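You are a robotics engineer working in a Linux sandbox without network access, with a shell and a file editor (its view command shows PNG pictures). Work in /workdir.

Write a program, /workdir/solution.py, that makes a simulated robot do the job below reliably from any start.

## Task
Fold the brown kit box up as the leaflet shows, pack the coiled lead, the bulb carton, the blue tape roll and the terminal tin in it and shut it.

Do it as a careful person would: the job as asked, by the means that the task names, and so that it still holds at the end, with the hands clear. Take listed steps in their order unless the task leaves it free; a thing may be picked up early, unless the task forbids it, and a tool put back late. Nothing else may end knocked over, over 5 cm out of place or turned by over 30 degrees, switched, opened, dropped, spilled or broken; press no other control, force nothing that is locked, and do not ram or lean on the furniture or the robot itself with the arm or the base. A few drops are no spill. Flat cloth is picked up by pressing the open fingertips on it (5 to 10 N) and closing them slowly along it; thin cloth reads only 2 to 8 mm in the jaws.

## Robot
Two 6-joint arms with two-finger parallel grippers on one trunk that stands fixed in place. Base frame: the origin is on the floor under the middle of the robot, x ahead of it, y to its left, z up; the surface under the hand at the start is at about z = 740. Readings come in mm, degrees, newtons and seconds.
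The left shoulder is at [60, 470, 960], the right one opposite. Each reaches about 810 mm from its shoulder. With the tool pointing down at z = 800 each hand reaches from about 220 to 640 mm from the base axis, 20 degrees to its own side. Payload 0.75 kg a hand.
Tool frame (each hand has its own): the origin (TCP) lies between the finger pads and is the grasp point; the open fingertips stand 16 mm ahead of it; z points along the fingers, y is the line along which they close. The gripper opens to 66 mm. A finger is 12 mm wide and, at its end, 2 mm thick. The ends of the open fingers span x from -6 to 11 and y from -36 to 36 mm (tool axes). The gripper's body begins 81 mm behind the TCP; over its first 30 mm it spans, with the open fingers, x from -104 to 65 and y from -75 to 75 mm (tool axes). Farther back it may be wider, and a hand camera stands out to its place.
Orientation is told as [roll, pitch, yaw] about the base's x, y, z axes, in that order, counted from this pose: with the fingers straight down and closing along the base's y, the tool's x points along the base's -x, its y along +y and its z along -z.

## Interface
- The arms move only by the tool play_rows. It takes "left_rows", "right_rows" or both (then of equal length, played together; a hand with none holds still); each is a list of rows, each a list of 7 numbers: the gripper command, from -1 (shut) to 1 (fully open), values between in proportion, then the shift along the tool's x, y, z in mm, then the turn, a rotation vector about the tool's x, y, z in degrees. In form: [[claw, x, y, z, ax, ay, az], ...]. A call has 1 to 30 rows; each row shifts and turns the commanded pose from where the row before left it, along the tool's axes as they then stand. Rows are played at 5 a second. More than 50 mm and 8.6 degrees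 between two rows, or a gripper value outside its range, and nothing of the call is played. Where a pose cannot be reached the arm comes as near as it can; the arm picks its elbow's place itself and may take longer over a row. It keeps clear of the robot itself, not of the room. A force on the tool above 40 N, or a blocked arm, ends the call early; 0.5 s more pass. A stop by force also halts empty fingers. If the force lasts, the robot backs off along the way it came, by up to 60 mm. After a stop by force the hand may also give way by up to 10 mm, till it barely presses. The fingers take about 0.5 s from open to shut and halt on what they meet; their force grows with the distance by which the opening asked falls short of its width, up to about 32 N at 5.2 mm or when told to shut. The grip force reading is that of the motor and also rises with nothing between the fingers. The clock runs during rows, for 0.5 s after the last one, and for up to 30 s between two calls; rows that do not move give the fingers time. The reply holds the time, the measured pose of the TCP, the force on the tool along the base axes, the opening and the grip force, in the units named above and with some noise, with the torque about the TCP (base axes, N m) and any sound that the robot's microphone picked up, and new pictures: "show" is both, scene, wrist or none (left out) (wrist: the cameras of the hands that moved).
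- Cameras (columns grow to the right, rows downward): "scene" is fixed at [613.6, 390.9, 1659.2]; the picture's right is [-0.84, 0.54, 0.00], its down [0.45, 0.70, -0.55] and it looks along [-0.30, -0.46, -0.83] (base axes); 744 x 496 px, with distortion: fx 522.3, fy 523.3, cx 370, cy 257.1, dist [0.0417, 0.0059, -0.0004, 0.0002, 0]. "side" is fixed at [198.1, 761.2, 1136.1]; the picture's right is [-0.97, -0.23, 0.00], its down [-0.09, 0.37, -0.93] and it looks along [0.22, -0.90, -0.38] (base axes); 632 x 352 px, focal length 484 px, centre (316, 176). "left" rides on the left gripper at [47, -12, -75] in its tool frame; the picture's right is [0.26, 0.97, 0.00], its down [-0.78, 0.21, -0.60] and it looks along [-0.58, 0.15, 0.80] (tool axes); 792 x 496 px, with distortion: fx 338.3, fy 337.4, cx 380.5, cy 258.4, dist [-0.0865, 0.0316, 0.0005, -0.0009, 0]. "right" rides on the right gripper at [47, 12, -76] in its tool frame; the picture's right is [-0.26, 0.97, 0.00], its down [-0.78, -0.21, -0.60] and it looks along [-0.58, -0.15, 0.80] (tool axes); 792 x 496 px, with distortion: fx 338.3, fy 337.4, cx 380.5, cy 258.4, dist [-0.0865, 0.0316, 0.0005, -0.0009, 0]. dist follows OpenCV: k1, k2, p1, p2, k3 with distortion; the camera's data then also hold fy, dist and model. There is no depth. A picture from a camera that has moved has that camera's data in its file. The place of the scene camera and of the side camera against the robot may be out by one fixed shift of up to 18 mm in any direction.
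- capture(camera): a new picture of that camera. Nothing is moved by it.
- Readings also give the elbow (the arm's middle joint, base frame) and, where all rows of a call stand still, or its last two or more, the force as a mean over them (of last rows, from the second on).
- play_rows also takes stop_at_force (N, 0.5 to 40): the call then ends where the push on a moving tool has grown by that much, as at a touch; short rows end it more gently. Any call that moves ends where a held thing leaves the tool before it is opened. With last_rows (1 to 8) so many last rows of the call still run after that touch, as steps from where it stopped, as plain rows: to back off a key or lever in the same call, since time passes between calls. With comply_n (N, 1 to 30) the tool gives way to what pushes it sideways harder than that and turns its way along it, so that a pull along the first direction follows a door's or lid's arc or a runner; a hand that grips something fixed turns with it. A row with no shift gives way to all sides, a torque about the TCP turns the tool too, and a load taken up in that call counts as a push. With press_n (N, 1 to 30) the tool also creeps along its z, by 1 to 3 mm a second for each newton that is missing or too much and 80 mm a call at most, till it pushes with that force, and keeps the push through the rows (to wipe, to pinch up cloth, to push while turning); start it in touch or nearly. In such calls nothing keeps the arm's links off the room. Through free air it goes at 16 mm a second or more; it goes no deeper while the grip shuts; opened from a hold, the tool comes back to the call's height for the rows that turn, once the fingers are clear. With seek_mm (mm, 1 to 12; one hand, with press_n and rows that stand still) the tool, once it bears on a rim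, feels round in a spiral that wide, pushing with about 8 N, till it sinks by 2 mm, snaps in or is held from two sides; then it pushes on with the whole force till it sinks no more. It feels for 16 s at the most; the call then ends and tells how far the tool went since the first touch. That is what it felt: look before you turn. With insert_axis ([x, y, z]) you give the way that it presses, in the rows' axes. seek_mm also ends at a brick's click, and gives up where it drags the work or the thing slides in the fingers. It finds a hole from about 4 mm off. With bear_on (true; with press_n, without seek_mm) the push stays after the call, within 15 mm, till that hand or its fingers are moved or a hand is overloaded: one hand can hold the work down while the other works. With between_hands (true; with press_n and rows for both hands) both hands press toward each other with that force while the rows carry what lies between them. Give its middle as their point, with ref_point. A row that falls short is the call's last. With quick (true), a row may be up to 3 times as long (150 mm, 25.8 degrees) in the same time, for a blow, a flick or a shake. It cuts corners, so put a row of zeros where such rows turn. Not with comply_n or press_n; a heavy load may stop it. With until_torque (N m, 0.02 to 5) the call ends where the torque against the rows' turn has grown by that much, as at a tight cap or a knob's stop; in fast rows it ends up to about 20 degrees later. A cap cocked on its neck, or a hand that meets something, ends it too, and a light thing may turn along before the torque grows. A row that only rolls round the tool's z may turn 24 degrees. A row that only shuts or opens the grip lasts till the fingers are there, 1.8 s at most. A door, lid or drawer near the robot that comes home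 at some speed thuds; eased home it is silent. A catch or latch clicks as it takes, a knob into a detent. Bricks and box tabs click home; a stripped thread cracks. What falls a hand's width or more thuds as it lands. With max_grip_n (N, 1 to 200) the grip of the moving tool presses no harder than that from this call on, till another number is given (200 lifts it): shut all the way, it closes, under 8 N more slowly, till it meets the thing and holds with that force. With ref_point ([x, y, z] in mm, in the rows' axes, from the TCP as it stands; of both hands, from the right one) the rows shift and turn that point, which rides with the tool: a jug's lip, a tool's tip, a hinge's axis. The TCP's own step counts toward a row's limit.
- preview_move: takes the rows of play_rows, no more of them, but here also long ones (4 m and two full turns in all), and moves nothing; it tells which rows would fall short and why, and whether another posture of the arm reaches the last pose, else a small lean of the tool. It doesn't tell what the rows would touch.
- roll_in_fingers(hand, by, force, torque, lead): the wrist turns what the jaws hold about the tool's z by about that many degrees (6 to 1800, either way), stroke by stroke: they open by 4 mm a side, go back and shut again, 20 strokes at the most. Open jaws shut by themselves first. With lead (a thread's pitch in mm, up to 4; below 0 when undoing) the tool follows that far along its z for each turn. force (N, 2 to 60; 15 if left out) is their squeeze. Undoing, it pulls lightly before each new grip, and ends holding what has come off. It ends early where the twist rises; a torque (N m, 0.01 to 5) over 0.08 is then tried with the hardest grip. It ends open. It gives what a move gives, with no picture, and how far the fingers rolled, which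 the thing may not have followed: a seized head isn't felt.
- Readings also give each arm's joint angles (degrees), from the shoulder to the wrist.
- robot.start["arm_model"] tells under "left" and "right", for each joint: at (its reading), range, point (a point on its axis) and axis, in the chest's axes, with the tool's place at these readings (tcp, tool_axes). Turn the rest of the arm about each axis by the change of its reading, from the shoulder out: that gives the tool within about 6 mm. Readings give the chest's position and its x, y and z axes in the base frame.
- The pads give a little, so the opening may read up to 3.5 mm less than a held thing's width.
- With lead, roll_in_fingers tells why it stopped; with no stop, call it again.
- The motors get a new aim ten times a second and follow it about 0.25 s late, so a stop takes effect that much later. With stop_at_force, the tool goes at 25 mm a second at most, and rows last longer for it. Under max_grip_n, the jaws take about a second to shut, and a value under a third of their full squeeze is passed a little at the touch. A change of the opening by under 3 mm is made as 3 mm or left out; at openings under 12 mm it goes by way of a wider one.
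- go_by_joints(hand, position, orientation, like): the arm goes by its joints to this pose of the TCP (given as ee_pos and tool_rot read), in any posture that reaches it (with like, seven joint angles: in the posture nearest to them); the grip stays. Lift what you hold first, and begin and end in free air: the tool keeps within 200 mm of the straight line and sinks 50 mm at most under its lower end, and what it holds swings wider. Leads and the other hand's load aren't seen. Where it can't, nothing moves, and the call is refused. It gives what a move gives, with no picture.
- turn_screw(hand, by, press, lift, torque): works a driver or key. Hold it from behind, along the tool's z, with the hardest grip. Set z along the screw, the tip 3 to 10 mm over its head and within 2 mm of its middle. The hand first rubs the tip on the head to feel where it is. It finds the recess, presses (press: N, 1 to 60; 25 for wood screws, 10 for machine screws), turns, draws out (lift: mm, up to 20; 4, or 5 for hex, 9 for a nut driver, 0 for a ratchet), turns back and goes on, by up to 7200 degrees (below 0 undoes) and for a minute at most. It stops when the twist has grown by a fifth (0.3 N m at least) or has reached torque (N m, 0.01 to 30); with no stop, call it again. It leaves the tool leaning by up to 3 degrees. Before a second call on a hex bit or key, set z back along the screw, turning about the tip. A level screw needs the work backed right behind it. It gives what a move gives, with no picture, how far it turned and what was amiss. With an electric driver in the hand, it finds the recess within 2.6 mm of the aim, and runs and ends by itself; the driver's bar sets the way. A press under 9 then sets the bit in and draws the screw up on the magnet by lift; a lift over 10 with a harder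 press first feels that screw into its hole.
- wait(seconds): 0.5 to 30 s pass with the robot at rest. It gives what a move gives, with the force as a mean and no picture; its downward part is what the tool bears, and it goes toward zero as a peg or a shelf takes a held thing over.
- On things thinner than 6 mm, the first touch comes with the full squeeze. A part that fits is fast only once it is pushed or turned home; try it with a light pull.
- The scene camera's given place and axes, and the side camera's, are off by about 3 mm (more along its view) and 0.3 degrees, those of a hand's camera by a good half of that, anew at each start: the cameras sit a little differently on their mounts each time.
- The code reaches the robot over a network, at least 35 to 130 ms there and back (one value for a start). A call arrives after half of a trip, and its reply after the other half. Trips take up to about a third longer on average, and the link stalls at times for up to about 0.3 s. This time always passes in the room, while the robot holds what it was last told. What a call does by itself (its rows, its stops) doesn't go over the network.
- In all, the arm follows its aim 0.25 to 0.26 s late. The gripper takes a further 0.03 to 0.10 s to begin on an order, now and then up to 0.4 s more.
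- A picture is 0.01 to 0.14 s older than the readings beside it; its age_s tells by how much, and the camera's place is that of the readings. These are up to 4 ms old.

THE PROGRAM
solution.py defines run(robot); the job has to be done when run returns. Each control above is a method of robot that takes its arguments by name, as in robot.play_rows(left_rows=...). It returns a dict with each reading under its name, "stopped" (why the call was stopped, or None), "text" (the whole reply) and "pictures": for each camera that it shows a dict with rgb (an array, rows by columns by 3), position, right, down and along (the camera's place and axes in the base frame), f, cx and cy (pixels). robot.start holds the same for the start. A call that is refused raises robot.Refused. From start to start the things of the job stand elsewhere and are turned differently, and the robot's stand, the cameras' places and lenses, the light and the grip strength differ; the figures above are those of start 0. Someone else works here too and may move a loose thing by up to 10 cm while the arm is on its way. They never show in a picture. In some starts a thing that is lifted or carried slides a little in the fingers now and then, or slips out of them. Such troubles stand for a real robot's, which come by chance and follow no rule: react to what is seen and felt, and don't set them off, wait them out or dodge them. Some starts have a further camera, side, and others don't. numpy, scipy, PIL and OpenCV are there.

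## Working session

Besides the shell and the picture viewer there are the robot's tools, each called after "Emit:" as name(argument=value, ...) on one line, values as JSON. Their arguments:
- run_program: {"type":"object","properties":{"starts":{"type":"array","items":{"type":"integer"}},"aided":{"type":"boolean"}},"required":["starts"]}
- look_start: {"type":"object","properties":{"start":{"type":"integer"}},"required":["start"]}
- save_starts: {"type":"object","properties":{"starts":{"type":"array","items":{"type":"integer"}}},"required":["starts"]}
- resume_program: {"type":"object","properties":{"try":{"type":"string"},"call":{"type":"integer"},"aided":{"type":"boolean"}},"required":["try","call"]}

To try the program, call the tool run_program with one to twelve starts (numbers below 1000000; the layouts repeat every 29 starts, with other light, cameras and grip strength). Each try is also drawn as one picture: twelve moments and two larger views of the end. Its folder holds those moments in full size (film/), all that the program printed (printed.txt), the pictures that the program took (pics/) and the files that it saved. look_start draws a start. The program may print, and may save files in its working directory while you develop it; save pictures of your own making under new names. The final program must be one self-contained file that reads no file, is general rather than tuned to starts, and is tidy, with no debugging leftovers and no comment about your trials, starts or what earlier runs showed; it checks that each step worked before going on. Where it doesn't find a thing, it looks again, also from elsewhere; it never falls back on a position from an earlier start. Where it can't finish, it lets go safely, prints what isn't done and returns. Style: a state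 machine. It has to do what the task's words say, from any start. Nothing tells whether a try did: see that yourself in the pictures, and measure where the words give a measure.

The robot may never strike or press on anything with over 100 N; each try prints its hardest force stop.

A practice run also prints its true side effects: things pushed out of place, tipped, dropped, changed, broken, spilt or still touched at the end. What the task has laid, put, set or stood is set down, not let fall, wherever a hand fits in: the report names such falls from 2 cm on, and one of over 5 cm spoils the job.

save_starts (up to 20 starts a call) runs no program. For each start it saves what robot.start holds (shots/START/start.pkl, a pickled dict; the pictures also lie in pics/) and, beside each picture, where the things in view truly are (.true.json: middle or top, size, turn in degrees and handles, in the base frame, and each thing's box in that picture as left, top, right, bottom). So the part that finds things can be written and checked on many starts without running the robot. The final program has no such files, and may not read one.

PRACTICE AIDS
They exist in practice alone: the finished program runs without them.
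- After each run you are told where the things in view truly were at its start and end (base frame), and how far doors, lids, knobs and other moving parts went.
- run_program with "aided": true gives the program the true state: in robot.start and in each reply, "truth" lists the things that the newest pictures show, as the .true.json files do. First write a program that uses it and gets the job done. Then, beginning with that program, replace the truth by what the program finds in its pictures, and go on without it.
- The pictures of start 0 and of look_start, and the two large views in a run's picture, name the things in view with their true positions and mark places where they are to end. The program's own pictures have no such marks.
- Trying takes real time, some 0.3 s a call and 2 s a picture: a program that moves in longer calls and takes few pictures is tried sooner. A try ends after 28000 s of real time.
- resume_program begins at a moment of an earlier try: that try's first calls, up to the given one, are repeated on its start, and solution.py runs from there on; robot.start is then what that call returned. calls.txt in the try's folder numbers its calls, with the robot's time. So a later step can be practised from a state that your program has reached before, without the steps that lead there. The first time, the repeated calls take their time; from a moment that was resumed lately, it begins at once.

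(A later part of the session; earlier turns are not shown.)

```bash
cd /workdir; wc -l src/*.py; ls runs | tail -15; cat src/u_job.py
```

```text
  350 src/a_core.py
   44 src/b_box.py
  349 src/c_vision.py
  128 src/d_hands.py
  749 src/u_job.py
 1620 total
055_start86
055_start87
056_start76
057_start87
058_start111
058_start74
058_start76
058_start84
058_start86
058_start87
058_start88
058_start89
058_start92
058_start93
058_start96


# ---------------------------------------------------------------- the job

F, B = HANDS  # the left hand works at the box's front, the right one at its lid
FAR, NEAR = -1, 1
BODY_X = 212  # at the table's height the fingers keep this far from the robot's middle
CAUGHT = 30  # how far a pinch bends the panel that it takes
# Where the hands pass low beyond the box's ends.
HAND_LANES = np.array([(x, y, TABLE_Z) for y, x0, x1 in ((335, 335, 385), (270, 335, 530), (-410, 400, 450))
                       for x in np.linspace(x0, x1, 5)])
SIDES, WINGS = ([(panel, s) for s in (FAR, NEAR)] for panel in ("side", "wing"))


def place(x, y):
    return pose([x, y, TABLE_Z], rz(180))


def tilted(side, angle, pivot):
    """The motion that rolls the box so that this side comes off the table."""
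    return pose([-side * pivot, 0, 0], ry(-side * angle)) @ pose([side * pivot, 0, 0])


def check(condition, complaint):
    if not condition:
        raise Trouble(complaint)


class Bench:
    """What is known of the table, the box and the things, and the moves that all steps share."""

    def __init__(self, robot):
        self.rig = Rig(robot)
        self.arm, self.faults = self.rig.arm, (Trouble, robot.Refused, np.linalg.LinAlgError)
        self.box, self.angles, self.edge, self.items, self.spots = None, {}, None, {}, None
        self.handle = None  # the front hand's pose in the box's frame while it holds the box
        self.load = None  # the hand that carries a thing, the thing's name, and the hand's pose for setting it down
        self.views = []  # the first pictures, kept till the table is surveyed
        self.unsure = ()  # the creases that the present step is working
        self.middle = 0  # the place along the box that the back hand looks at
        self.attempt = 0

    # ------------------------------------------------------------ moves

    def way_to(self, hand, T, height):
        start = raised(self.arm[hand].aim, height)
        return [start] + swing(hand, start, raised(T, height)) + [T]

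    def go(self, hand, T, gap, height=110):
        """Up, across and down to T."""
        way = self.way_to(hand, T, height)
        self.rig.move({hand: way}, gaps={hand: [self.arm[hand].gap] + [gap] * (len(way) - 1)})

    def shift(self, hand, *v, speed=25.0):
        self.rig.move({hand: shifted(self.arm[hand].aim, *v)}, speed)

    def lookout(self, hand, height=200):
        """A pose on the hand's own side from which it sees the box."""
        s = SIGN[hand]
        x, y, _ = apply(self.box, [30, self.middle if hand == B else 0, 0])
        return within_reach(hand, aimed([x, y - s * (height - 45), TABLE_Z + height], 78 * s, 90))

    def park(self, hand):
        self.go(hand, aimed([330, -400 * SIGN[hand], TABLE_Z + 240], 0, 90), OPEN)

    def hold(self, hand, point, heading, dip=60, roll=0, force=10, above=15):
        """Presses on a point of the box with two fingertips."""
        T = self.box @ aimed([*point, CARD][:3], heading, dip, roll)
        self.go(hand, shifted(T, 0, 0, above), 0)
        self.rig.settle(hand, within=1.5)
        self.rig.move({hand: T}, 6)
        self.rig.bear(hand, force)

    def let_up(self, hand):
        self.rig.bear(hand, 0)
        self.shift(hand, 0, 0, 20, speed=8)

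    def pinch(self, hand, least=0.6, most=3.5):
        check(least < self.rig.grip(hand, 0, 4) < most, "a pinch missed the card")

    def let_go(self, hand, gap=OPEN, back=45):
        self.rig.grip(hand, gap)
        self.handle = None if hand == F else self.handle
        self.rig.move({hand: self.arm[hand].aim @ pose([0, 0, -back])}, 12)

    def release_all(self):
        """Sets down what is carried and takes both hands off the work."""
        load, self.load, self.handle = self.load, None, None
        if load:
            hand, name, T = load
            self.rig.wait(1)
            if self.arm[hand].width > 20:
                self.go(hand, shifted(T, 0, 0, 8), 0, 73)
                self.rig.move({hand: T}, 3)
            self.items[name] = pose([*self.arm[hand].at[:2, 3], TABLE_Z], self.items[name][:3, :3])
        for hand in (B, F):
            arm = self.arm[hand]
            if arm.push.any():
                self.rig.bear(hand, 0)
            arm.trim[:] = 0
            self.rig.grip(hand, min(OPEN, arm.width + 14), max_grip_n=200)
            if arm.aim[2, 3] < TABLE_Z + 170:
                back = arm.aim @ pose([0, 0, -70])
                self.rig.move({hand: back if inverse(hand, back)[1] > 1 else shifted(arm.aim, 0, 0, 45)}, 10)

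    def recover(self):
        self.release_all()
        if self.edge is not None:
            self.look(*self.unsure)

    # ------------------------------------------------------------ looking

    def views_from(self, poses):
        for hand, T in poses:
            self.go(hand, T, OPEN)
            if self.arm[hand].width < OPEN - 3:
                self.rig.grip(hand, OPEN)
            yield self.rig.picture(hand)

    def look(self, *unsure, hands=HANDS):
        """Finds the box and its creases anew with the free hands, searching for the unsure creases' angles."""
        hands = hands if self.handle is None else [B]
        for height, searches in ((200, [(26, 6)]), (280, [(156, 36), (91, 12)]), (330, [(221, 66), (91, 12)])):
            views = list(self.views_from([(h, self.lookout(h, height)) for h in hands]))
            box, angles = self.box, dict(self.angles)
            for shift, twist in searches + [(0, 0)]:
                box = search_box(views, box, angles, shift, twist)
                for name in unsure:
                    angles = search_angles(views, box, angles, name)
                box, angles, agreeing = track_box(views, box, angles)
            if agreeing > 75 and disagreement(views, box, angles) < 0.06:
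                self.box = box
                self.angles.update({name: angles[name] for name in (*unsure, *(LID_STATES[0] if "lid" in unsure else ()))})
                if self.handle is not None:
                    self.handle = inv(box) @ self.arm[F].aim
                return
        raise Trouble("the box isn't to be seen")

    def scan_poses(self, hand, wide):
        places = [(320, 250), (320, 450)] + wide * [(470, 560), (520, 350), (520, 170), (330, 60)]
        return [(hand, within_reach(hand, aimed([x, -y * SIGN[hand], TABLE_Z + 260], 0, 97))) for x, y in places]

    def hunt(self, name):
        """Searches the whole table for a thing."""
        for hand in HANDS:
            self.park(OTHER[hand])
            for view in self.views_from(self.scan_poses(hand, True)):
                item = best_sighting([view], ITEMS[name])
                if item is not None:
                    self.items[name] = item
                    return
        raise Trouble(f"the {name} isn't to be seen")

    # ------------------------------------------------------------ moving things

    def hand_for(self, name):
        return F if self.items[name][1, 3] > 0 else B

    def carry_item(self, name, destinations, height):
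        """Takes a thing to the first of the hand poses that destinations gives for a grasp, and sets it down there."""
        kind, hand, planned = ITEMS[name], self.hand_for(name), None
        rim = apply(self.box, placed(RIM, self.angles))
        obstacles = np.vstack([rim[rim[:, 2] > TABLE_Z + 5]]
                              + [apply(T, item_corners(ITEMS[other])) for other, T in self.items.items() if other != name])
        for _ in range(5):
            item = self.items[name]
            if planned is None or norm((item - planned)[:2, 3]) > 12 or abs(wrap(yaw_of(item) - yaw_of(planned))) > 20:
                plan = next(((T, width, goal) for T, width, cost in item_grasps(self.arm[hand], item, kind)
                             if not in_the_way(T, min(OPEN, width + 32), obstacles)
                             for goal in destinations(hand, item, T, cost)
                             if self.arm[hand].reaches(goal, raised(goal, height + 7), raised(goal @ pose([0, 0, -65]), 95), spare=4)), None)
                check(plan, f"the {name} can't be reached")
                planned, (grasp, width, goal) = item, plan
                grasp = inv(item) @ grasp
            self.go(hand, item @ grasp @ pose([0, 0, -50]), OPEN, 95)
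            self.rig.settle(hand, within=2)
            seen = best_sighting([self.rig.picture(hand)], kind, item)
            if seen is None:
                self.shift(hand, 0, 0, 130)
                seen = best_sighting([self.rig.picture(hand)], kind)
            if seen is None:
                self.hunt(name)
                raise Trouble(f"the {name} has been moved")
            twist = 0 if kind.length == kind.width else wrap(2 * (yaw_of(seen) - yaw_of(item))) / 2
            self.items[name] = pose(seen[:3, 3], rz(yaw_of(item) + twist))
            if norm((seen - item)[:2, 3]) < 6 and abs(twist) < 8:
                break
        grasp = self.items[name] @ grasp
        self.rig.move({hand: grasp @ pose([0, 0, -kind.band[1] - 2])}, 10, gaps={hand: min(OPEN, width + 32)})
        self.rig.settle(hand, within=1)
        self.rig.move({hand: grasp}, 5)
        if self.arm[hand].miss[2] > 3:
            self.rig.settle(hand, within=3, tries=2)
        check(self.arm[hand].miss[2] < 6, f"the hand came down on the {name}")
        check(width - 6 < self.rig.grip(hand, 0, 8, max_grip_n=14) < 63, f"the hand missed the {name}")
        self.load = hand, name, grasp
        self.go(hand, raised(goal, height + 7), 0, height + 7)
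        self.load = hand, name, goal
        self.rig.settle(hand, within=2)
        self.rig.move({hand: shifted(goal, 0, 0, 7)}, 10)
        self.rig.settle(hand, within=1.5, tries=2)
        self.rig.move({hand: goal}, 3)
        check(self.arm[hand].width > width - 8, f"the {name} slipped")
        self.load, self.items[name] = None, goal @ inv(grasp) @ self.items[name]
        self.rig.grip(hand, min(OPEN, self.arm[hand].width + 8), max_grip_n=200)
        self.rig.move({hand: raised(goal @ pose([0, 0, -65]), 70)}, 10)
        self.rig.grip(hand, OPEN)
        seen = best_sighting([self.rig.picture(hand)], kind, self.items[name])
        check(seen is not None, f"the {name} isn't where it was set down")
        self.items[name] = seen

    def set_aside(self, name, keep_free):
        """Moves a thing to the nearest bare spot that is clear of these points and easy to reach."""
        def destinations(hand, item, grasp, _):
            others = np.array([T[:3, 3] for other, T in self.items.items() if other != name])
            spots = self.spots[(distance_to(self.spots, keep_free) > 68) & (distance_to(self.spots, others) > 88)
                               & (abs(norm((self.spots - shoulder(hand))[:, :2], axis=1) - 420) < 130)]
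            for spot in sorted(spots, key=lambda p: norm(p - item[:3, 3])):
                yield pose(spot, rz(heading_from(hand, spot) - heading_from(hand, item[:3, 3]))) @ pose(-item[:3, 3]) @ grasp
        self.carry_item(name, destinations, 40)

    def handy(self, name):
        grasps = item_grasps(self.arm[self.hand_for(name)], self.items[name], ITEMS[name])
        return next(grasps, (0, 0, np.inf))[2] <= 10

    # ------------------------------------------------------------ moving the box

    def at_edge(self, distance, y, farthest=600):
        """A place for the box by the table's edge; the farther off that is, the more toward the back hand."""
        x = self.edge[0, 3]
        return self.edge @ pose([np.clip(farthest - x, 36, distance), y - np.clip(x - 250, 0, 45), 0], rz(180))

    def on_table(self, x, y):
        """A place for the box with enough of its base on the table."""
        return place(max(x, self.edge[0, 3] + 62), y)

    def inland(self):
        return (inv(self.edge) @ self.box)[0, 3]

    def drag(self, goal):
        """Slides the flat blank with both hands pressed on it."""
        boxes = [blend(self.box, goal, s) for s in np.linspace(0, 1, 5)]
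        ways = {h: [pointing(h, apply(box, [0, 10 + 160 * SIGN[h], CARD])) for box in boxes] for h in HANDS}
        for h in HANDS:
            self.go(h, shifted(ways[h][0], 0, 0, 12), 0)
        self.rig.settle(*HANDS, within=2)
        self.rig.move({h: ways[h][0] for h in HANDS}, 4)
        travel = {h: norm((way[-1] - way[0])[:3, 3]) + 1 for h, way in ways.items()}
        for h in HANDS:  # the hand that is the pivot mustn't hold the other one back
            self.rig.bear(h, 2.5 + 6.5 * travel[h] / max(travel.values()))
        self.rig.move({h: ways[h][1:] for h in HANDS}, 7, 2)
        for h in HANDS:
            self.rig.bear(h, 0)
        self.rig.move({h: shifted(self.arm[h].aim, 0, 0, 30) for h in HANDS}, 8)
        self.box = goal

    def slide_box(self, goal):
        for _ in range(7):
            self.look()
            off = inv(goal) @ self.box
            if abs(off[0, 3]) < 7 and abs(off[1, 3]) < 15 and abs(yaw_of(off)) < 2.5:
                return
            self.drag(blend(self.box, goal, min(1.2, 40 / (abs(yaw_of(off)) + 1))))
        raise Trouble("the flat box doesn't follow the hands")

    def take_box(self):
        """Pinches the box at its front, by the finished wall or else by the raised inner wall."""
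        if self.angles.get("front", 0) > 80:
            handle = aimed([0, -82.85, 20], 90, 90, -90)
            self.go(F, self.box @ shifted(handle, 0, 0, 45), 28)
            self.rig.settle(F, within=2)
            self.rig.move({F: self.box @ handle}, 10)
            self.rig.settle(F)
            self.pinch(F, 5, 10)
        else:
            handle = folded("inner", {"top": 48}) @ aimed(panel_point("inner", 0, 25, CARD / 2), 85, 0, -90)
            self.go(F, self.box @ shifted(handle, 0, -32, 0), 58)
            self.rig.settle(F, within=2)
            self.rig.move({F: self.box @ handle}, 8)
            self.rig.settle(F, within=2)
            self.pinch(F)
            self.angles["top"] = 48
        self.handle = handle

    def carry_box(self, goal):
        if self.handle is None:
            if "front" not in self.angles and abs(yaw_of(inv(goal) @ self.box)) > 15:
                self.slide_box(self.on_table(385, 0))
            self.take_box()
        for _ in range(3):
            self.rig.move({F: goal @ self.handle}, 8, 2)
            self.box = goal
            self.look()
            if norm((self.box - goal)[:2, 3]) < 7 and abs(wrap(yaw_of(self.box) - yaw_of(goal))) < 3:
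                return
        raise Trouble("the box doesn't follow the hand")

    def leave_box(self, goal, *unsure):
        """Sees to it that the box stands about there with the hands off it."""
< truncated lines 322-456 >
..., 30, 8)
        steps = np.linspace(0, 1, 5)[1:]
        boxes = [self.box @ tilted(side, tilt * (1 - s), pivot) for s in steps]
        self.rig.move({F: [box @ self.handle for box in boxes],
                       B: [box @ folded(name, {name: CAUGHT + 35 * s}) @ grasp for box, s in zip(boxes, steps)]}, 5)
        self.crank(B, name, grasp, CAUGHT + 35, peak, 0.7 * peak)
        self.let_go(B)
        self.angles[name] = 0.55 * peak - 8
        self.look()

    def stand_up(self, names, station, worker, along, held):
        """Overfolds two raised panels while the other hand holds the box down."""
        s, self.unsure = SIGN[worker], names
        self.leave_box(station, *names)
        self.hold(OTHER[worker], (0, held), 90 * s, 58)
        for name in names:
            if self.angles[name] < 84:
                self.overfold(worker, name, along, -90 * s, 152 + 4 * self.attempt)
        self.let_up(OTHER[worker])
        self.look(*names)
        check(min(self.angles[name] for name in names) > 80, "a wall doesn't stay up")

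    def flatten_front(self):
        """Presses the inner wall down again; the ears have to pass just over its crease."""
        way = [self.box @ aimed(apply(folded("top", {"top": a}), [0, -170, 4]), 90, 90 - a / 3) for a in (70, 50, 30, 10, -8)]
        self.go(F, way[0], 0, 90)
        self.rig.move({F: way[1:]}, 6)
        self.rig.bear(F, 9)
        self.rig.wait(5 + 5 * self.attempt)
        self.let_up(F)
        self.angles["top"] = 15

    def fold_ear(self, hand, name, peak, seconds, rest):
        _, s, t = name
        grasp = hand_pose([s * 114, t * 122, CARD / 2], [-s, 0.1 * t, 0], camera=[0, t, 0])

        def way(start, end):
            return [self.box @ folded(name, {("side", s): 88, name: a}) @ grasp
                    for a in np.linspace(start, end, 2 + int(abs(end - start) / 4))]
        start = self.angles[name]
        lead_in = way(start, max(start, 24))
        self.go(hand, lead_in[0], OPEN, 90)
        self.rig.settle(hand, within=2)
        self.pinch(hand)
        self.rig.move({hand: lead_in})
        if self.arm[hand].width > 2.6:  # it is twisting the fingers apart
            self.rig.move({hand: lead_in[::-1]})
            self.angles[name] = start / 2
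            raise Trouble("an ear has caught on the flat wall")
        self.angles[name] = 40
        arc = way(max(start, 24), 115) + list(takewhile(self.arm[hand].reaches, way(115, peak)[1:]))
        self.rig.move({hand: arc})
        self.rig.wait(seconds)
        check(self.arm[hand].width > 0.6, "an ear slipped")
        self.angles[name] = rest
        self.rig.move({hand: arc[-2:-12:-1]})
        self.rig.grip(hand, 36)
        self.rig.move({hand: raised(self.arm[hand].aim, 90)})

    def fold_ears(self, hand):
        t = int(SIGN[hand])
        self.leave_box(self.on_table(385, 0))
        self.hold(OTHER[hand], (0, -50 * t), 90 * t)
        for name in [("ear", s, t) for s in (FAR, NEAR) if self.angles["ear", s, t] < 60]:
            if hand == F:
                self.flatten_front()
                self.fold_ear(F, name, 140, 5, 81)
            else:  # back ears that stand out would wedge the back wall
                self.fold_ear(B, name, 150, 25, 88)
        self.let_up(OTHER[hand])
        self.look()

    def raise_front(self):
        raised_before = self.angles.get("front", 0) > 25
        if not raised_before:
            self.leave_box(self.on_table(385, 0))
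        self.hold(B, (0, 26), -95, 66, 180)
        self.unsure = "front", "top", "inner"
        if raised_before:
            return
        self.take_box()
        grasp = inv(folded("inner", {"top": 48})) @ self.handle

        def way(angles):
            return [self.box @ folded("inner", {"front": a, "top": b}) @ grasp for a, b in angles]
        self.rig.move({F: way((a, 48 - 0.3 * a) for a in range(7, 85, 7))}, 8)
        self.rig.wait(3)
        self.rig.move({F: way((a, 60 - 0.45 * a) for a in range(77, 44, -7))}, 8)
        self.let_go(F)
        self.angles.update(front=42, top=35)

    def roll_in(self):
        """With one finger behind the front wall, the other sweeps the inner wall over and down."""
        def key(front, inner, dip):
            foot, inward = vec(-85.7, CARD / 2), vec(sind(front), cosd(front))
            upper = foot + 55 * vec(-cosd(front), sind(front)) + 42 * vec(sind(inner), cosd(inner)) + 2 * vec(-cosd(inner), sind(inner))
            return *upper, ((upper - foot) @ inward + 1) / cosd(front - dip), dip

        def stroke(*keys):
            way = [self.box @ aimed([-15, y - gap / 2 * sind(dip), z - gap / 2 * cosd(dip)], 90, dip, -90) for y, z, gap, dip in keys]
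            self.rig.move({F: way}, 5, 4, {F: [gap for _, _, gap, _ in keys]})
        self.raise_front()
        self.go(F, self.box @ aimed([-15, -168, 44], 90, 40, -90), 14)
        stroke((-160, 50, 14, 40), (-120, 64, 22, 36), key(85, 45, 30))
        self.arm[F].push = -4 * UP
        for keys in ([key(88, 70, 38), key(88, 95, 48)], [key(88, 120, 60)], [key(88, 140, 72)], [key(89, 160, 84)]):
            stroke(*keys)
        self.rig.move({F: self.box @ aimed([-15, -76, 11], 90, 93, -90)}, 3, 3)
        self.close_wall()
        self.angles.update({"front": 90, "top": 86, "inner": 93, **{name: 90 for name in SIDES}})
        self.angles.update({("ear", s, -1): 90 for s in (FAR, NEAR)})

    def close_wall(self):
        """Pinches the doubled wall and rocks it, which works the inner wall's tabs toward their slots."""
        self.rig.grip(F, 0, 6)
        self.arm[F].push = 0 * UP
        for _ in range(6):
            for dip in (80, 96):
                self.rig.move({F: self.box @ aimed([-15, -86 + self.arm[F].width / 2, 14], 90, dip, -90)}, spin=3)
            if self.arm[F].width < 9:
                break
        check(5 < self.arm[F].width < 9, "the inner wall doesn't close up")
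        self.rig.grip(F, 30)
        self.shift(F, 0, 0, 65)

    def wipe_wall(self, x):
        """Strokes down the doubled wall with a light grip, which draws the inner wall down close to the outer one."""
        T = self.box @ aimed([x, -82.5, 26], 90, 90, -90)
        self.go(F, shifted(T, 0, 0, 45), 28)
        self.rig.settle(F, within=2)
        self.rig.move({F: T}, 10)
        self.rig.settle(F)
        self.rig.grip(F, 0, 10, max_grip_n=8)
        self.rig.bear(F, 22)
        self.rig.bear(F, 0)
        self.rig.grip(F, 28, max_grip_n=200)
        self.shift(F, 0, 0, 50)

    def press_wall(self, x, y, force):
        self.hold(F, (x, y, 55), 90, 90, -90, force, 8)
        self.let_up(F)

    def latch(self):
        """Presses the wall's top till the tabs click into their slots."""
        for x in (-15, -45, 45):
            if self.rig.clicks < 2:
                self.press_wall(x, -81.5, 13 + 2 * self.attempt)
            if self.rig.clicks < 2:
                self.wipe_wall(x)
        if self.arm[B].push.any():
            self.let_up(B)
        self.look()
        check(self.rig.clicks >= 2, "the tabs haven't clicked home")

    def pack(self, name):
        def destinations(_, item, grasp, cost):
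            for side in (1, -1) if cost < 25 else ():
                slot = self.box @ pose([*ITEMS[name].slot, CARD], rz(90 + 90 * side - atand(grasp[1, 1], grasp[0, 1])))
                yield slot @ pose(-item[:3, 3]) @ grasp
        self.middle = 60
        self.leave_box(self.on_table(378, 0))
        self.park(OTHER[self.hand_for(name)])
        if not self.handy(name):
            self.set_aside(name, apply(self.box, placed(FACES, self.angles)))
        self.carry_item(name, destinations, 66)
        check((abs((inv(self.box) @ self.items[name])[:2, 3]) < 50).all(), f"the {name} isn't in the box")

    def hold_by_tin(self):
        self.hold(F, (*(inv(self.box) @ self.items["terminal tin"])[:2, 3], 22.5), 90, 60, 180, 12)

    def lift_lid(self):
        """The front hand holds the box down; the other one lifts the lid by its flap, so that the back wall's crease gives."""
        self.middle = 150
        self.leave_box(self.on_table(378, 0))
        self.look("flap")
        self.unsure = ["lid"]
        if self.angles.get("back", 0) > 10:
            return
        self.hold_by_tin()
        grasp = aimed(panel_point("flap", 0, 19, CARD / 2), -90, 0, 90)

        def way(angles):
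            return [self.box @ folded("flap", {"back": b, "flap": f}) @ grasp for b, f in angles]
        T, = way([(0, self.angles["flap"] + 3)])
        self.go(B, T @ pose([0, 0, -40]), 28)
        self.rig.settle(B, within=2)
        self.rig.move({B: T}, 8)
        self.pinch(B)
        arc = way((back, min(60, 76 - back / 3)) for back in range(4, 69, 4))
        self.rig.move({B: arc}, 9)
        self.rig.wait(5)
        self.rig.move({B: arc[-2:8:-1]}, 9)
        self.let_go(B)
        self.angles.update(back=16, lid=11)

    def push_lid(self):
        """The back hand gets under the lid and pushes first the back wall up, then the lid over, while the other stays the box."""
        def behind_lid(back, lid, along, dip):
            return self.box @ aimed(apply(folded("lid", {"back": back, "lid": lid}), [0, along, -2]), -90, dip, 90)
        lid = np.clip(self.angles["lid"], 20, 58)
        if self.angles["back"] + self.angles["lid"] > 60:
            self.back_up(F, 25)
        elif not self.arm[F].push.any():
            self.hold_by_tin()
        way = [behind_lid(back, 0, along, dip) for back, along, dip in
               ((11, 275, 30), (20, 265, 18), (27, 245, 12), (36, 235, 12), (45, 215, 12), (50, 190, 18), (30, 168, 32), (13, 150, 42),
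                (15, 132, 42), (30, 125, 42), (50, 124, 42), (70, 124, 42), (89, 126, 40))]
        self.go(B, shifted(way[0], *(self.box[:3, 1] * 95)), 0, 200)
        self.rig.settle(B, within=3, tries=2)
        self.rig.move({B: way}, 8)
        self.rig.wait(10)
        if self.arm[F].push.any():
            self.rig.move({B: way[-2:-4:-1]}, 8)
            self.let_up(F)
            self.rig.move({F: [self.box @ aimed(p, 90, 60, 180) for p in ([20, -40, 70], [0, -130, 90])]})
            self.back_up(F, 25)
            self.rig.move({B: way[-2:]}, 8)
        self.rig.settle(B, within=2, tries=2)
        self.rig.move({B: [behind_lid(88, lid, along, 30) for along in (145, 190, 245)]}, 10)
        self.rig.move({B: [behind_lid(90, a, 245, 32) for a in np.linspace(lid, 62, 7)]}, 8)
        self.rig.settle(B, within=2)
        self.rig.move({F: self.box @ shifted(inv(self.box) @ self.arm[F].aim, 0, -40, 20)})
        self.angles.update(back=89, lid=62)

    def back_up(self, hand, height):
        """Sets the shut fingertips against the wall on the hand's own side."""
        s = SIGN[hand]
        T = self.box @ aimed([0, 87.5 * s, height], -90 * s, 40, 90 * s)
        self.go(hand, shifted(T, *(self.box[:3, 1] * 15 * s)), 0, 60)
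        self.rig.settle(hand, within=2, tries=2)
        self.rig.move({hand: T}, 4)

    def shut(self):
        """The front hand straddles the lid's edge, bends the flap in and lowers it; the other backs the box."""
        def key(slope, flap, lever=25, off=0):
            angles = {"back": 90, "lid": 90 - slope, "flap": flap}
            upper = apply(folded("lid", angles), [0, 282, -1 - off])
            lower = apply(folded("flap", angles), panel_point("flap", 0, lever, -1 - off))
            return self.box @ aimed((upper + lower) / 2, 90, atand(*(upper - lower)[1:]), -90), norm(upper - lower)

        def stroke(*keys):
            self.rig.move({F: [T for T, _ in keys]}, 4, 4, {F: [gap for _, gap in keys]})
        self.unsure = ["lid"]
        if self.angles["back"] + self.angles["lid"] < 100:
            self.leave_box(self.on_table(378, 0), "lid")
        self.push_lid()
        before = self.box
        self.look(hands=[F])
        check(norm((self.box - before)[:2, 3]) < 20, "the box has slid away")
        self.go(F, *key(28, 58, off=10), 150)
        self.rig.settle(F, within=2)
        stroke(key(28, 58), key(28, 70))
        self.rig.move({B: self.arm[B].aim @ pose([0, 0, -130])})
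        self.back_up(B, 45)
        stroke(*[key(28, flap) for flap in range(80, 121, 10)])
        self.rig.settle(F, within=2, tries=2)
        stroke(key(23, 120), key(18, 120), key(14.5, 116))
        check(self.arm[F].miss[2] < 8, "the flap doesn't go in")
        stroke(key(12, 110, 19), key(10, 104, 14))
        stroke(*[(self.box @ aimed([0, -62 - 20 * sind(dip), z - 20 * cosd(dip)], 90, dip, -90), 40)
                 for z, dip in ((74, 66), (63, 76), (55, 84))])
        self.rig.wait(12)
        self.let_go(B, 0)
        self.shift(F, 0, 0, 25, speed=8)
        self.press_wall(0, -82.5, 12)
        self.middle = 60
        self.angles.update(back=88, lid=92, flap=88)
        self.look("lid")
        check(self.angles["lid"] > 80, "the lid doesn't stay shut")


ATTEMPTS = 5
STEPS = {
    "find the flat box": Job.find_blank,
    "calibrate the arms": Job.calibrate_arms,
    "survey the table": Job.survey_table,
    "make room": Job.make_room,
    "lay the blank over the table's edge": Job.lay_over_edge,
    "get hold of the blank": Job.crease_front,
    "raise the far side": lambda job: job.raise_panel(("side", FAR), job.at_edge(86, -20, 378), 30, -52),
    "raise the near side": lambda job: job.raise_panel(("side", NEAR), place(460, 15), 30, -175),
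    "stand the sides up": lambda job: job.stand_up(SIDES, job.on_table(380, 0), F, -45, 50),
    "fold the front ears in": lambda job: job.fold_ears(F),
    "fold the back ears in": lambda job: job.fold_ears(B),
    "roll the front wall in": Job.roll_in,
    "latch the front wall": Job.latch,
    "raise the far wing": lambda job: job.raise_panel(("wing", FAR), job.at_edge(90, 80, 385), 225, -45),
    "raise the near wing": lambda job: job.raise_panel(("wing", NEAR), place(460, 120), 225, -175),
    "raise the flap": lambda job: job.raise_panel("flap", job.on_table(380, 60), -20, -70, 120),
    "stand the wings up": lambda job: job.stand_up(WINGS, job.on_table(380, 60), B, 250, 160),
    **{f"pack the {name}": lambda job, name=name: job.pack(name) for name in ITEMS},
    "lift the lid": Job.lift_lid,
    "shut the box": Job.shut}


def work(job, state):
    """Runs the state machine: a step leads on to the next, names another, or is tried again after a new look."""
    states = list(STEPS) + ["done"]
    while state != "done" and job.attempt < ATTEMPTS:
        try:
            if job.attempt:
                job.recover()
            state, job.attempt, job.unsure = STEPS[state](job) or states[states.index(state) + 1], 0, ()
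        except job.faults as trouble:
            print(f"{state}: {trouble}")
            job.attempt += 1
    if state != "done":
        with suppress(*job.faults):
            job.release_all()
            for hand in HANDS:
                job.park(hand)
        print("Not done:", "; ".join(states[states.index(state):-1]))


def run(robot):
    work(Job(robot), "find the flat box")
```

```bash
cd /workdir; sed -n 320,460p src/u_job.py
```

```text
            self.rig.grip(hand, 16)  # the fingers reach across the crease
            step = self.box[:3, :2] @ PANELS[name][2] * 1.5 * min(excess, 4)
            self.box = shifted(self.box, *step)
            self.shift(hand, *step)
            self.rig.settle(hand)
        self.pinch(hand)

    def crank(self, hand, name, grasp, *angles):
        """Rolls the pinched panel about its crease, against the table."""
        way = [a for start, end in zip(angles, angles[1:]) for a in np.linspace(start, end, 6)]
        self.rig.move({hand: [self.box @ folded(name, {name: a}) @ grasp for a in way]}, 8)

    def overfold(self, hand, name, along, heading, goal):
        """Presses a raised panel far beyond upright, so that it springs back to upright."""
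        def way(start, end):
            return [raised(self.box @ behind(name, a, depth_of(name) - 11, along, aimed([0, 0, 0], heading, 55)[:3, :3]), 9)
                    for a in np.linspace(start, end, 2 + int(abs(end - start) / 8))]
        forth, back = way(min(self.angles[name], 75) - 14, goal), way(goal, 75)
        self.go(hand, shifted(forth[0], *(self.box[:3, :2] @ PANELS[name][2] * 14)), OPEN)
        self.rig.settle(hand, within=2.5, tries=3)
        self.rig.move({hand: forth}, 8)
        for _ in range(8):
            if pressed_angle(name, inv(self.box) @ self.arm[hand].at) > goal - 4:
                break
            self.rig.settle(hand, tries=1)
        self.rig.wait(10)
        self.arm[hand].trim[:] = 0
        self.rig.move({hand: back + [raised(back[-1], 90)]}, 10)
        self.angles[name] = 90
        self.angles.update({ear: -24 for ear, (parent, *_) in PANELS.items() if parent == name})  # the table has bent them back


class Job(Bench):
    """The steps. Each checks its work and raises Trouble if it has to be done again."""

    def find_blank(self):
        shift = 40 * self.attempt
        poses = [(h, aimed([380, -(290 - shift) * SIGN[h], TABLE_Z + 350 - shift], 80 * SIGN[h], 90)) for h in HANDS]
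        self.views = list(self.views_from(poses))
        found = [lock_on(v, search_box([v], pose([430, 0, TABLE_Z]), {}, 260, 180)) for v in self.views]
        rim, self.box = max(found, key=lambda sighting: len(sighting[0][0]))
        check(len(rim[0]) > 70, "the flat box isn't to be seen")
        if self.box[0, 0] > 0 and not isinstance(self.rig.robot, Mirror):
            self.rig.mirror()
            return "find the flat box"

    def calibrate_arms(self):
        views = list(self.views)
        for hand in HANDS:
            self.park(OTHER[hand])
            views += self.views_from((hand, T) for T in survey_poses(hand, apply(self.box, [0, 40 + 30 * self.attempt, 0])))
        errors, self.box, agreeing = calibrate(views, self.box)
        check(agreeing >= 5 - self.attempt // 2, "the pictures of the flat box don't agree")
        for hand, arm in self.arm.items():
            arm.base, arm.offset, arm.mount = errors[hand]
        for view in views:
            view.pose = view.camera(*errors[view.hand])
        self.views = views

    def survey_table(self):
        for hand in (B, F):
            self.views += self.views_from(self.scan_poses(hand, self.attempt > 0))
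        edge = find_table_edge(self.views)
        check(edge is not None, "the table's edge isn't to be seen")
        for name, kind in ITEMS.items():
            self.items[name] = best_sighting(self.views, kind)
            check(self.items[name] is not None, f"the {name} isn't to be seen")
        spots = bare_spots(self.views)
        self.edge, self.spots, self.views = edge, spots[(spots[:, 0] > edge[0, 3] + 60) & (spots[:, 0] < 610)], []

    def make_room(self):
        """Sets aside what lies where the box will be moved, and what is hard to reach."""
        stations = [self.at_edge(72, 0), self.at_edge(86, -20, 378), place(460, 15)]
        blank = placed(np.vstack([RIM, FACES]), {})
        swept = np.vstack([apply(blend(a, b, s), blank) for a, b in zip([self.box] + stations, stations)
                           for s in (0, 0.3, 0.7, 1)] + [HAND_LANES])
        for name in sorted(ITEMS, key=lambda name: -abs(self.items[name][1, 3])):
            if distance_to(self.items[name][None, :3, 3], swept)[0] < 55 or not self.handy(name):
                self.park(OTHER[self.hand_for(name)])
                self.set_aside(name, swept)

    def lay_over_edge(self):
        self.slide_box(self.at_edge(72, 0))

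    def crease_front(self):
        """Seesaws the blank on the table's edge, pinches the lifted front end and bends it at the wall's top."""
        if self.attempt:
            self.lay_over_edge()
        pivot = self.inland()
        press = self.box @ aimed([pivot + 34, 50, 8], -45, 60, 90)
        back = max(0, BODY_X + 2 * self.attempt - self.arm[B].reading_at(press)[0, 3])
        press, lever = shifted(press, back, 0, 0), 34 - back
        self.go(B, press, 0)
        self.rig.settle(B)
        self.shift(B, 0, 0, -4 - 0.36 * lever - 2 * self.attempt, speed=2)
        self.rig.settle(B, tries=2)
        check(self.arm[B].miss[2] < 3, "the blank doesn't tip")
        grasp = aimed(panel_point("top", -25, 1, CARD / 2), 85, 0, -90)
        self.catch(F, "top", grasp, self.box @ tilted(FAR, 18, pivot), 54, 62, 0)
        self.rig.move({F: self.box @ folded("top", {"top": 60}) @ grasp, B: shifted(press, 0, 0, 15)}, 4, 3)
        self.go(B, self.lookout(B), OPEN)
        self.crank(F, "top", grasp, 60, 100, 50)
        self.handle, self.angles["top"] = folded("top", {"top": 50}) @ grasp, 50

    def raise_panel(self, name, station, along, heading, peak=100):
        """Tilts the box with the front hand so that the other one can pinch a panel and bend it up."""
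        if self.angles.get(name, 0) > 35:
            return
        self.middle, tilt = 0 if name in SIDES else 150, 17 + 3 * self.attempt
        side, self.unsure = FAR if name == "flap" else name[1], [name]
        self.carry_box(station)
        pivot = 86 if side == NEAR else min(86, self.inland())
        self.rig.move({F: self.box @ tilted(side, tilt, pivot) @ self.handle}, 5, 2)
        grasp = aimed(panel_point(name, along, depth_of(name) - 27, CARD / 2), heading, 0, -90 * side)
        self.catch(B, name, grasp, self.box @ tilted(side, tilt, pivot), OPEN, 30, 8)
        steps = np.linspace(0, 1, 5)[1:]
        boxes = [self.box @ tilted(side, tilt * (1 - s), pivot) for s in steps]
        self.rig.move({F: [box @ self.handle for box in boxes],
                       B: [box @ folded(name, {name: CAUGHT + 35 * s}) @ grasp for box, s in zip(boxes, steps)]}, 5)
        self.crank(B, name, grasp, CAUGHT + 35, peak, 0.7 * peak)
        self.let_go(B)
        self.angles[name] = 0.55 * peak - 8
        self.look()

    def stand_up(self, names, station, worker, along, held):
        """Overfolds two raised panels while the other hand holds the box down."""
        s, self.unsure = SIGN[worker], names
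        self.leave_box(station, *names)
        self.hold(OTHER[worker], (0, held), 90 * s, 58)
        for name in names:
            if self.angles[name] < 84:
                self.overfold(worker, name, along, -90 * s, 152 + 4 * self.attempt)
        self.let_up(OTHER[worker])
        self.look(*names)
        check(min(self.angles[name] for name in names) > 80, "a wall doesn't stay up")

    def flatten_front(self):
        """Presses the inner wall down again; the ears have to pass just over its crease."""
        way = [self.box @ aimed(apply(folded("top", {"top": a}), [0, -170, 4]), 90, 90 - a / 3) for a in (70, 50, 30, 10, -8)]
        self.go(F, way[0], 0, 90)
        self.rig.move({F: way[1:]}, 6)
```

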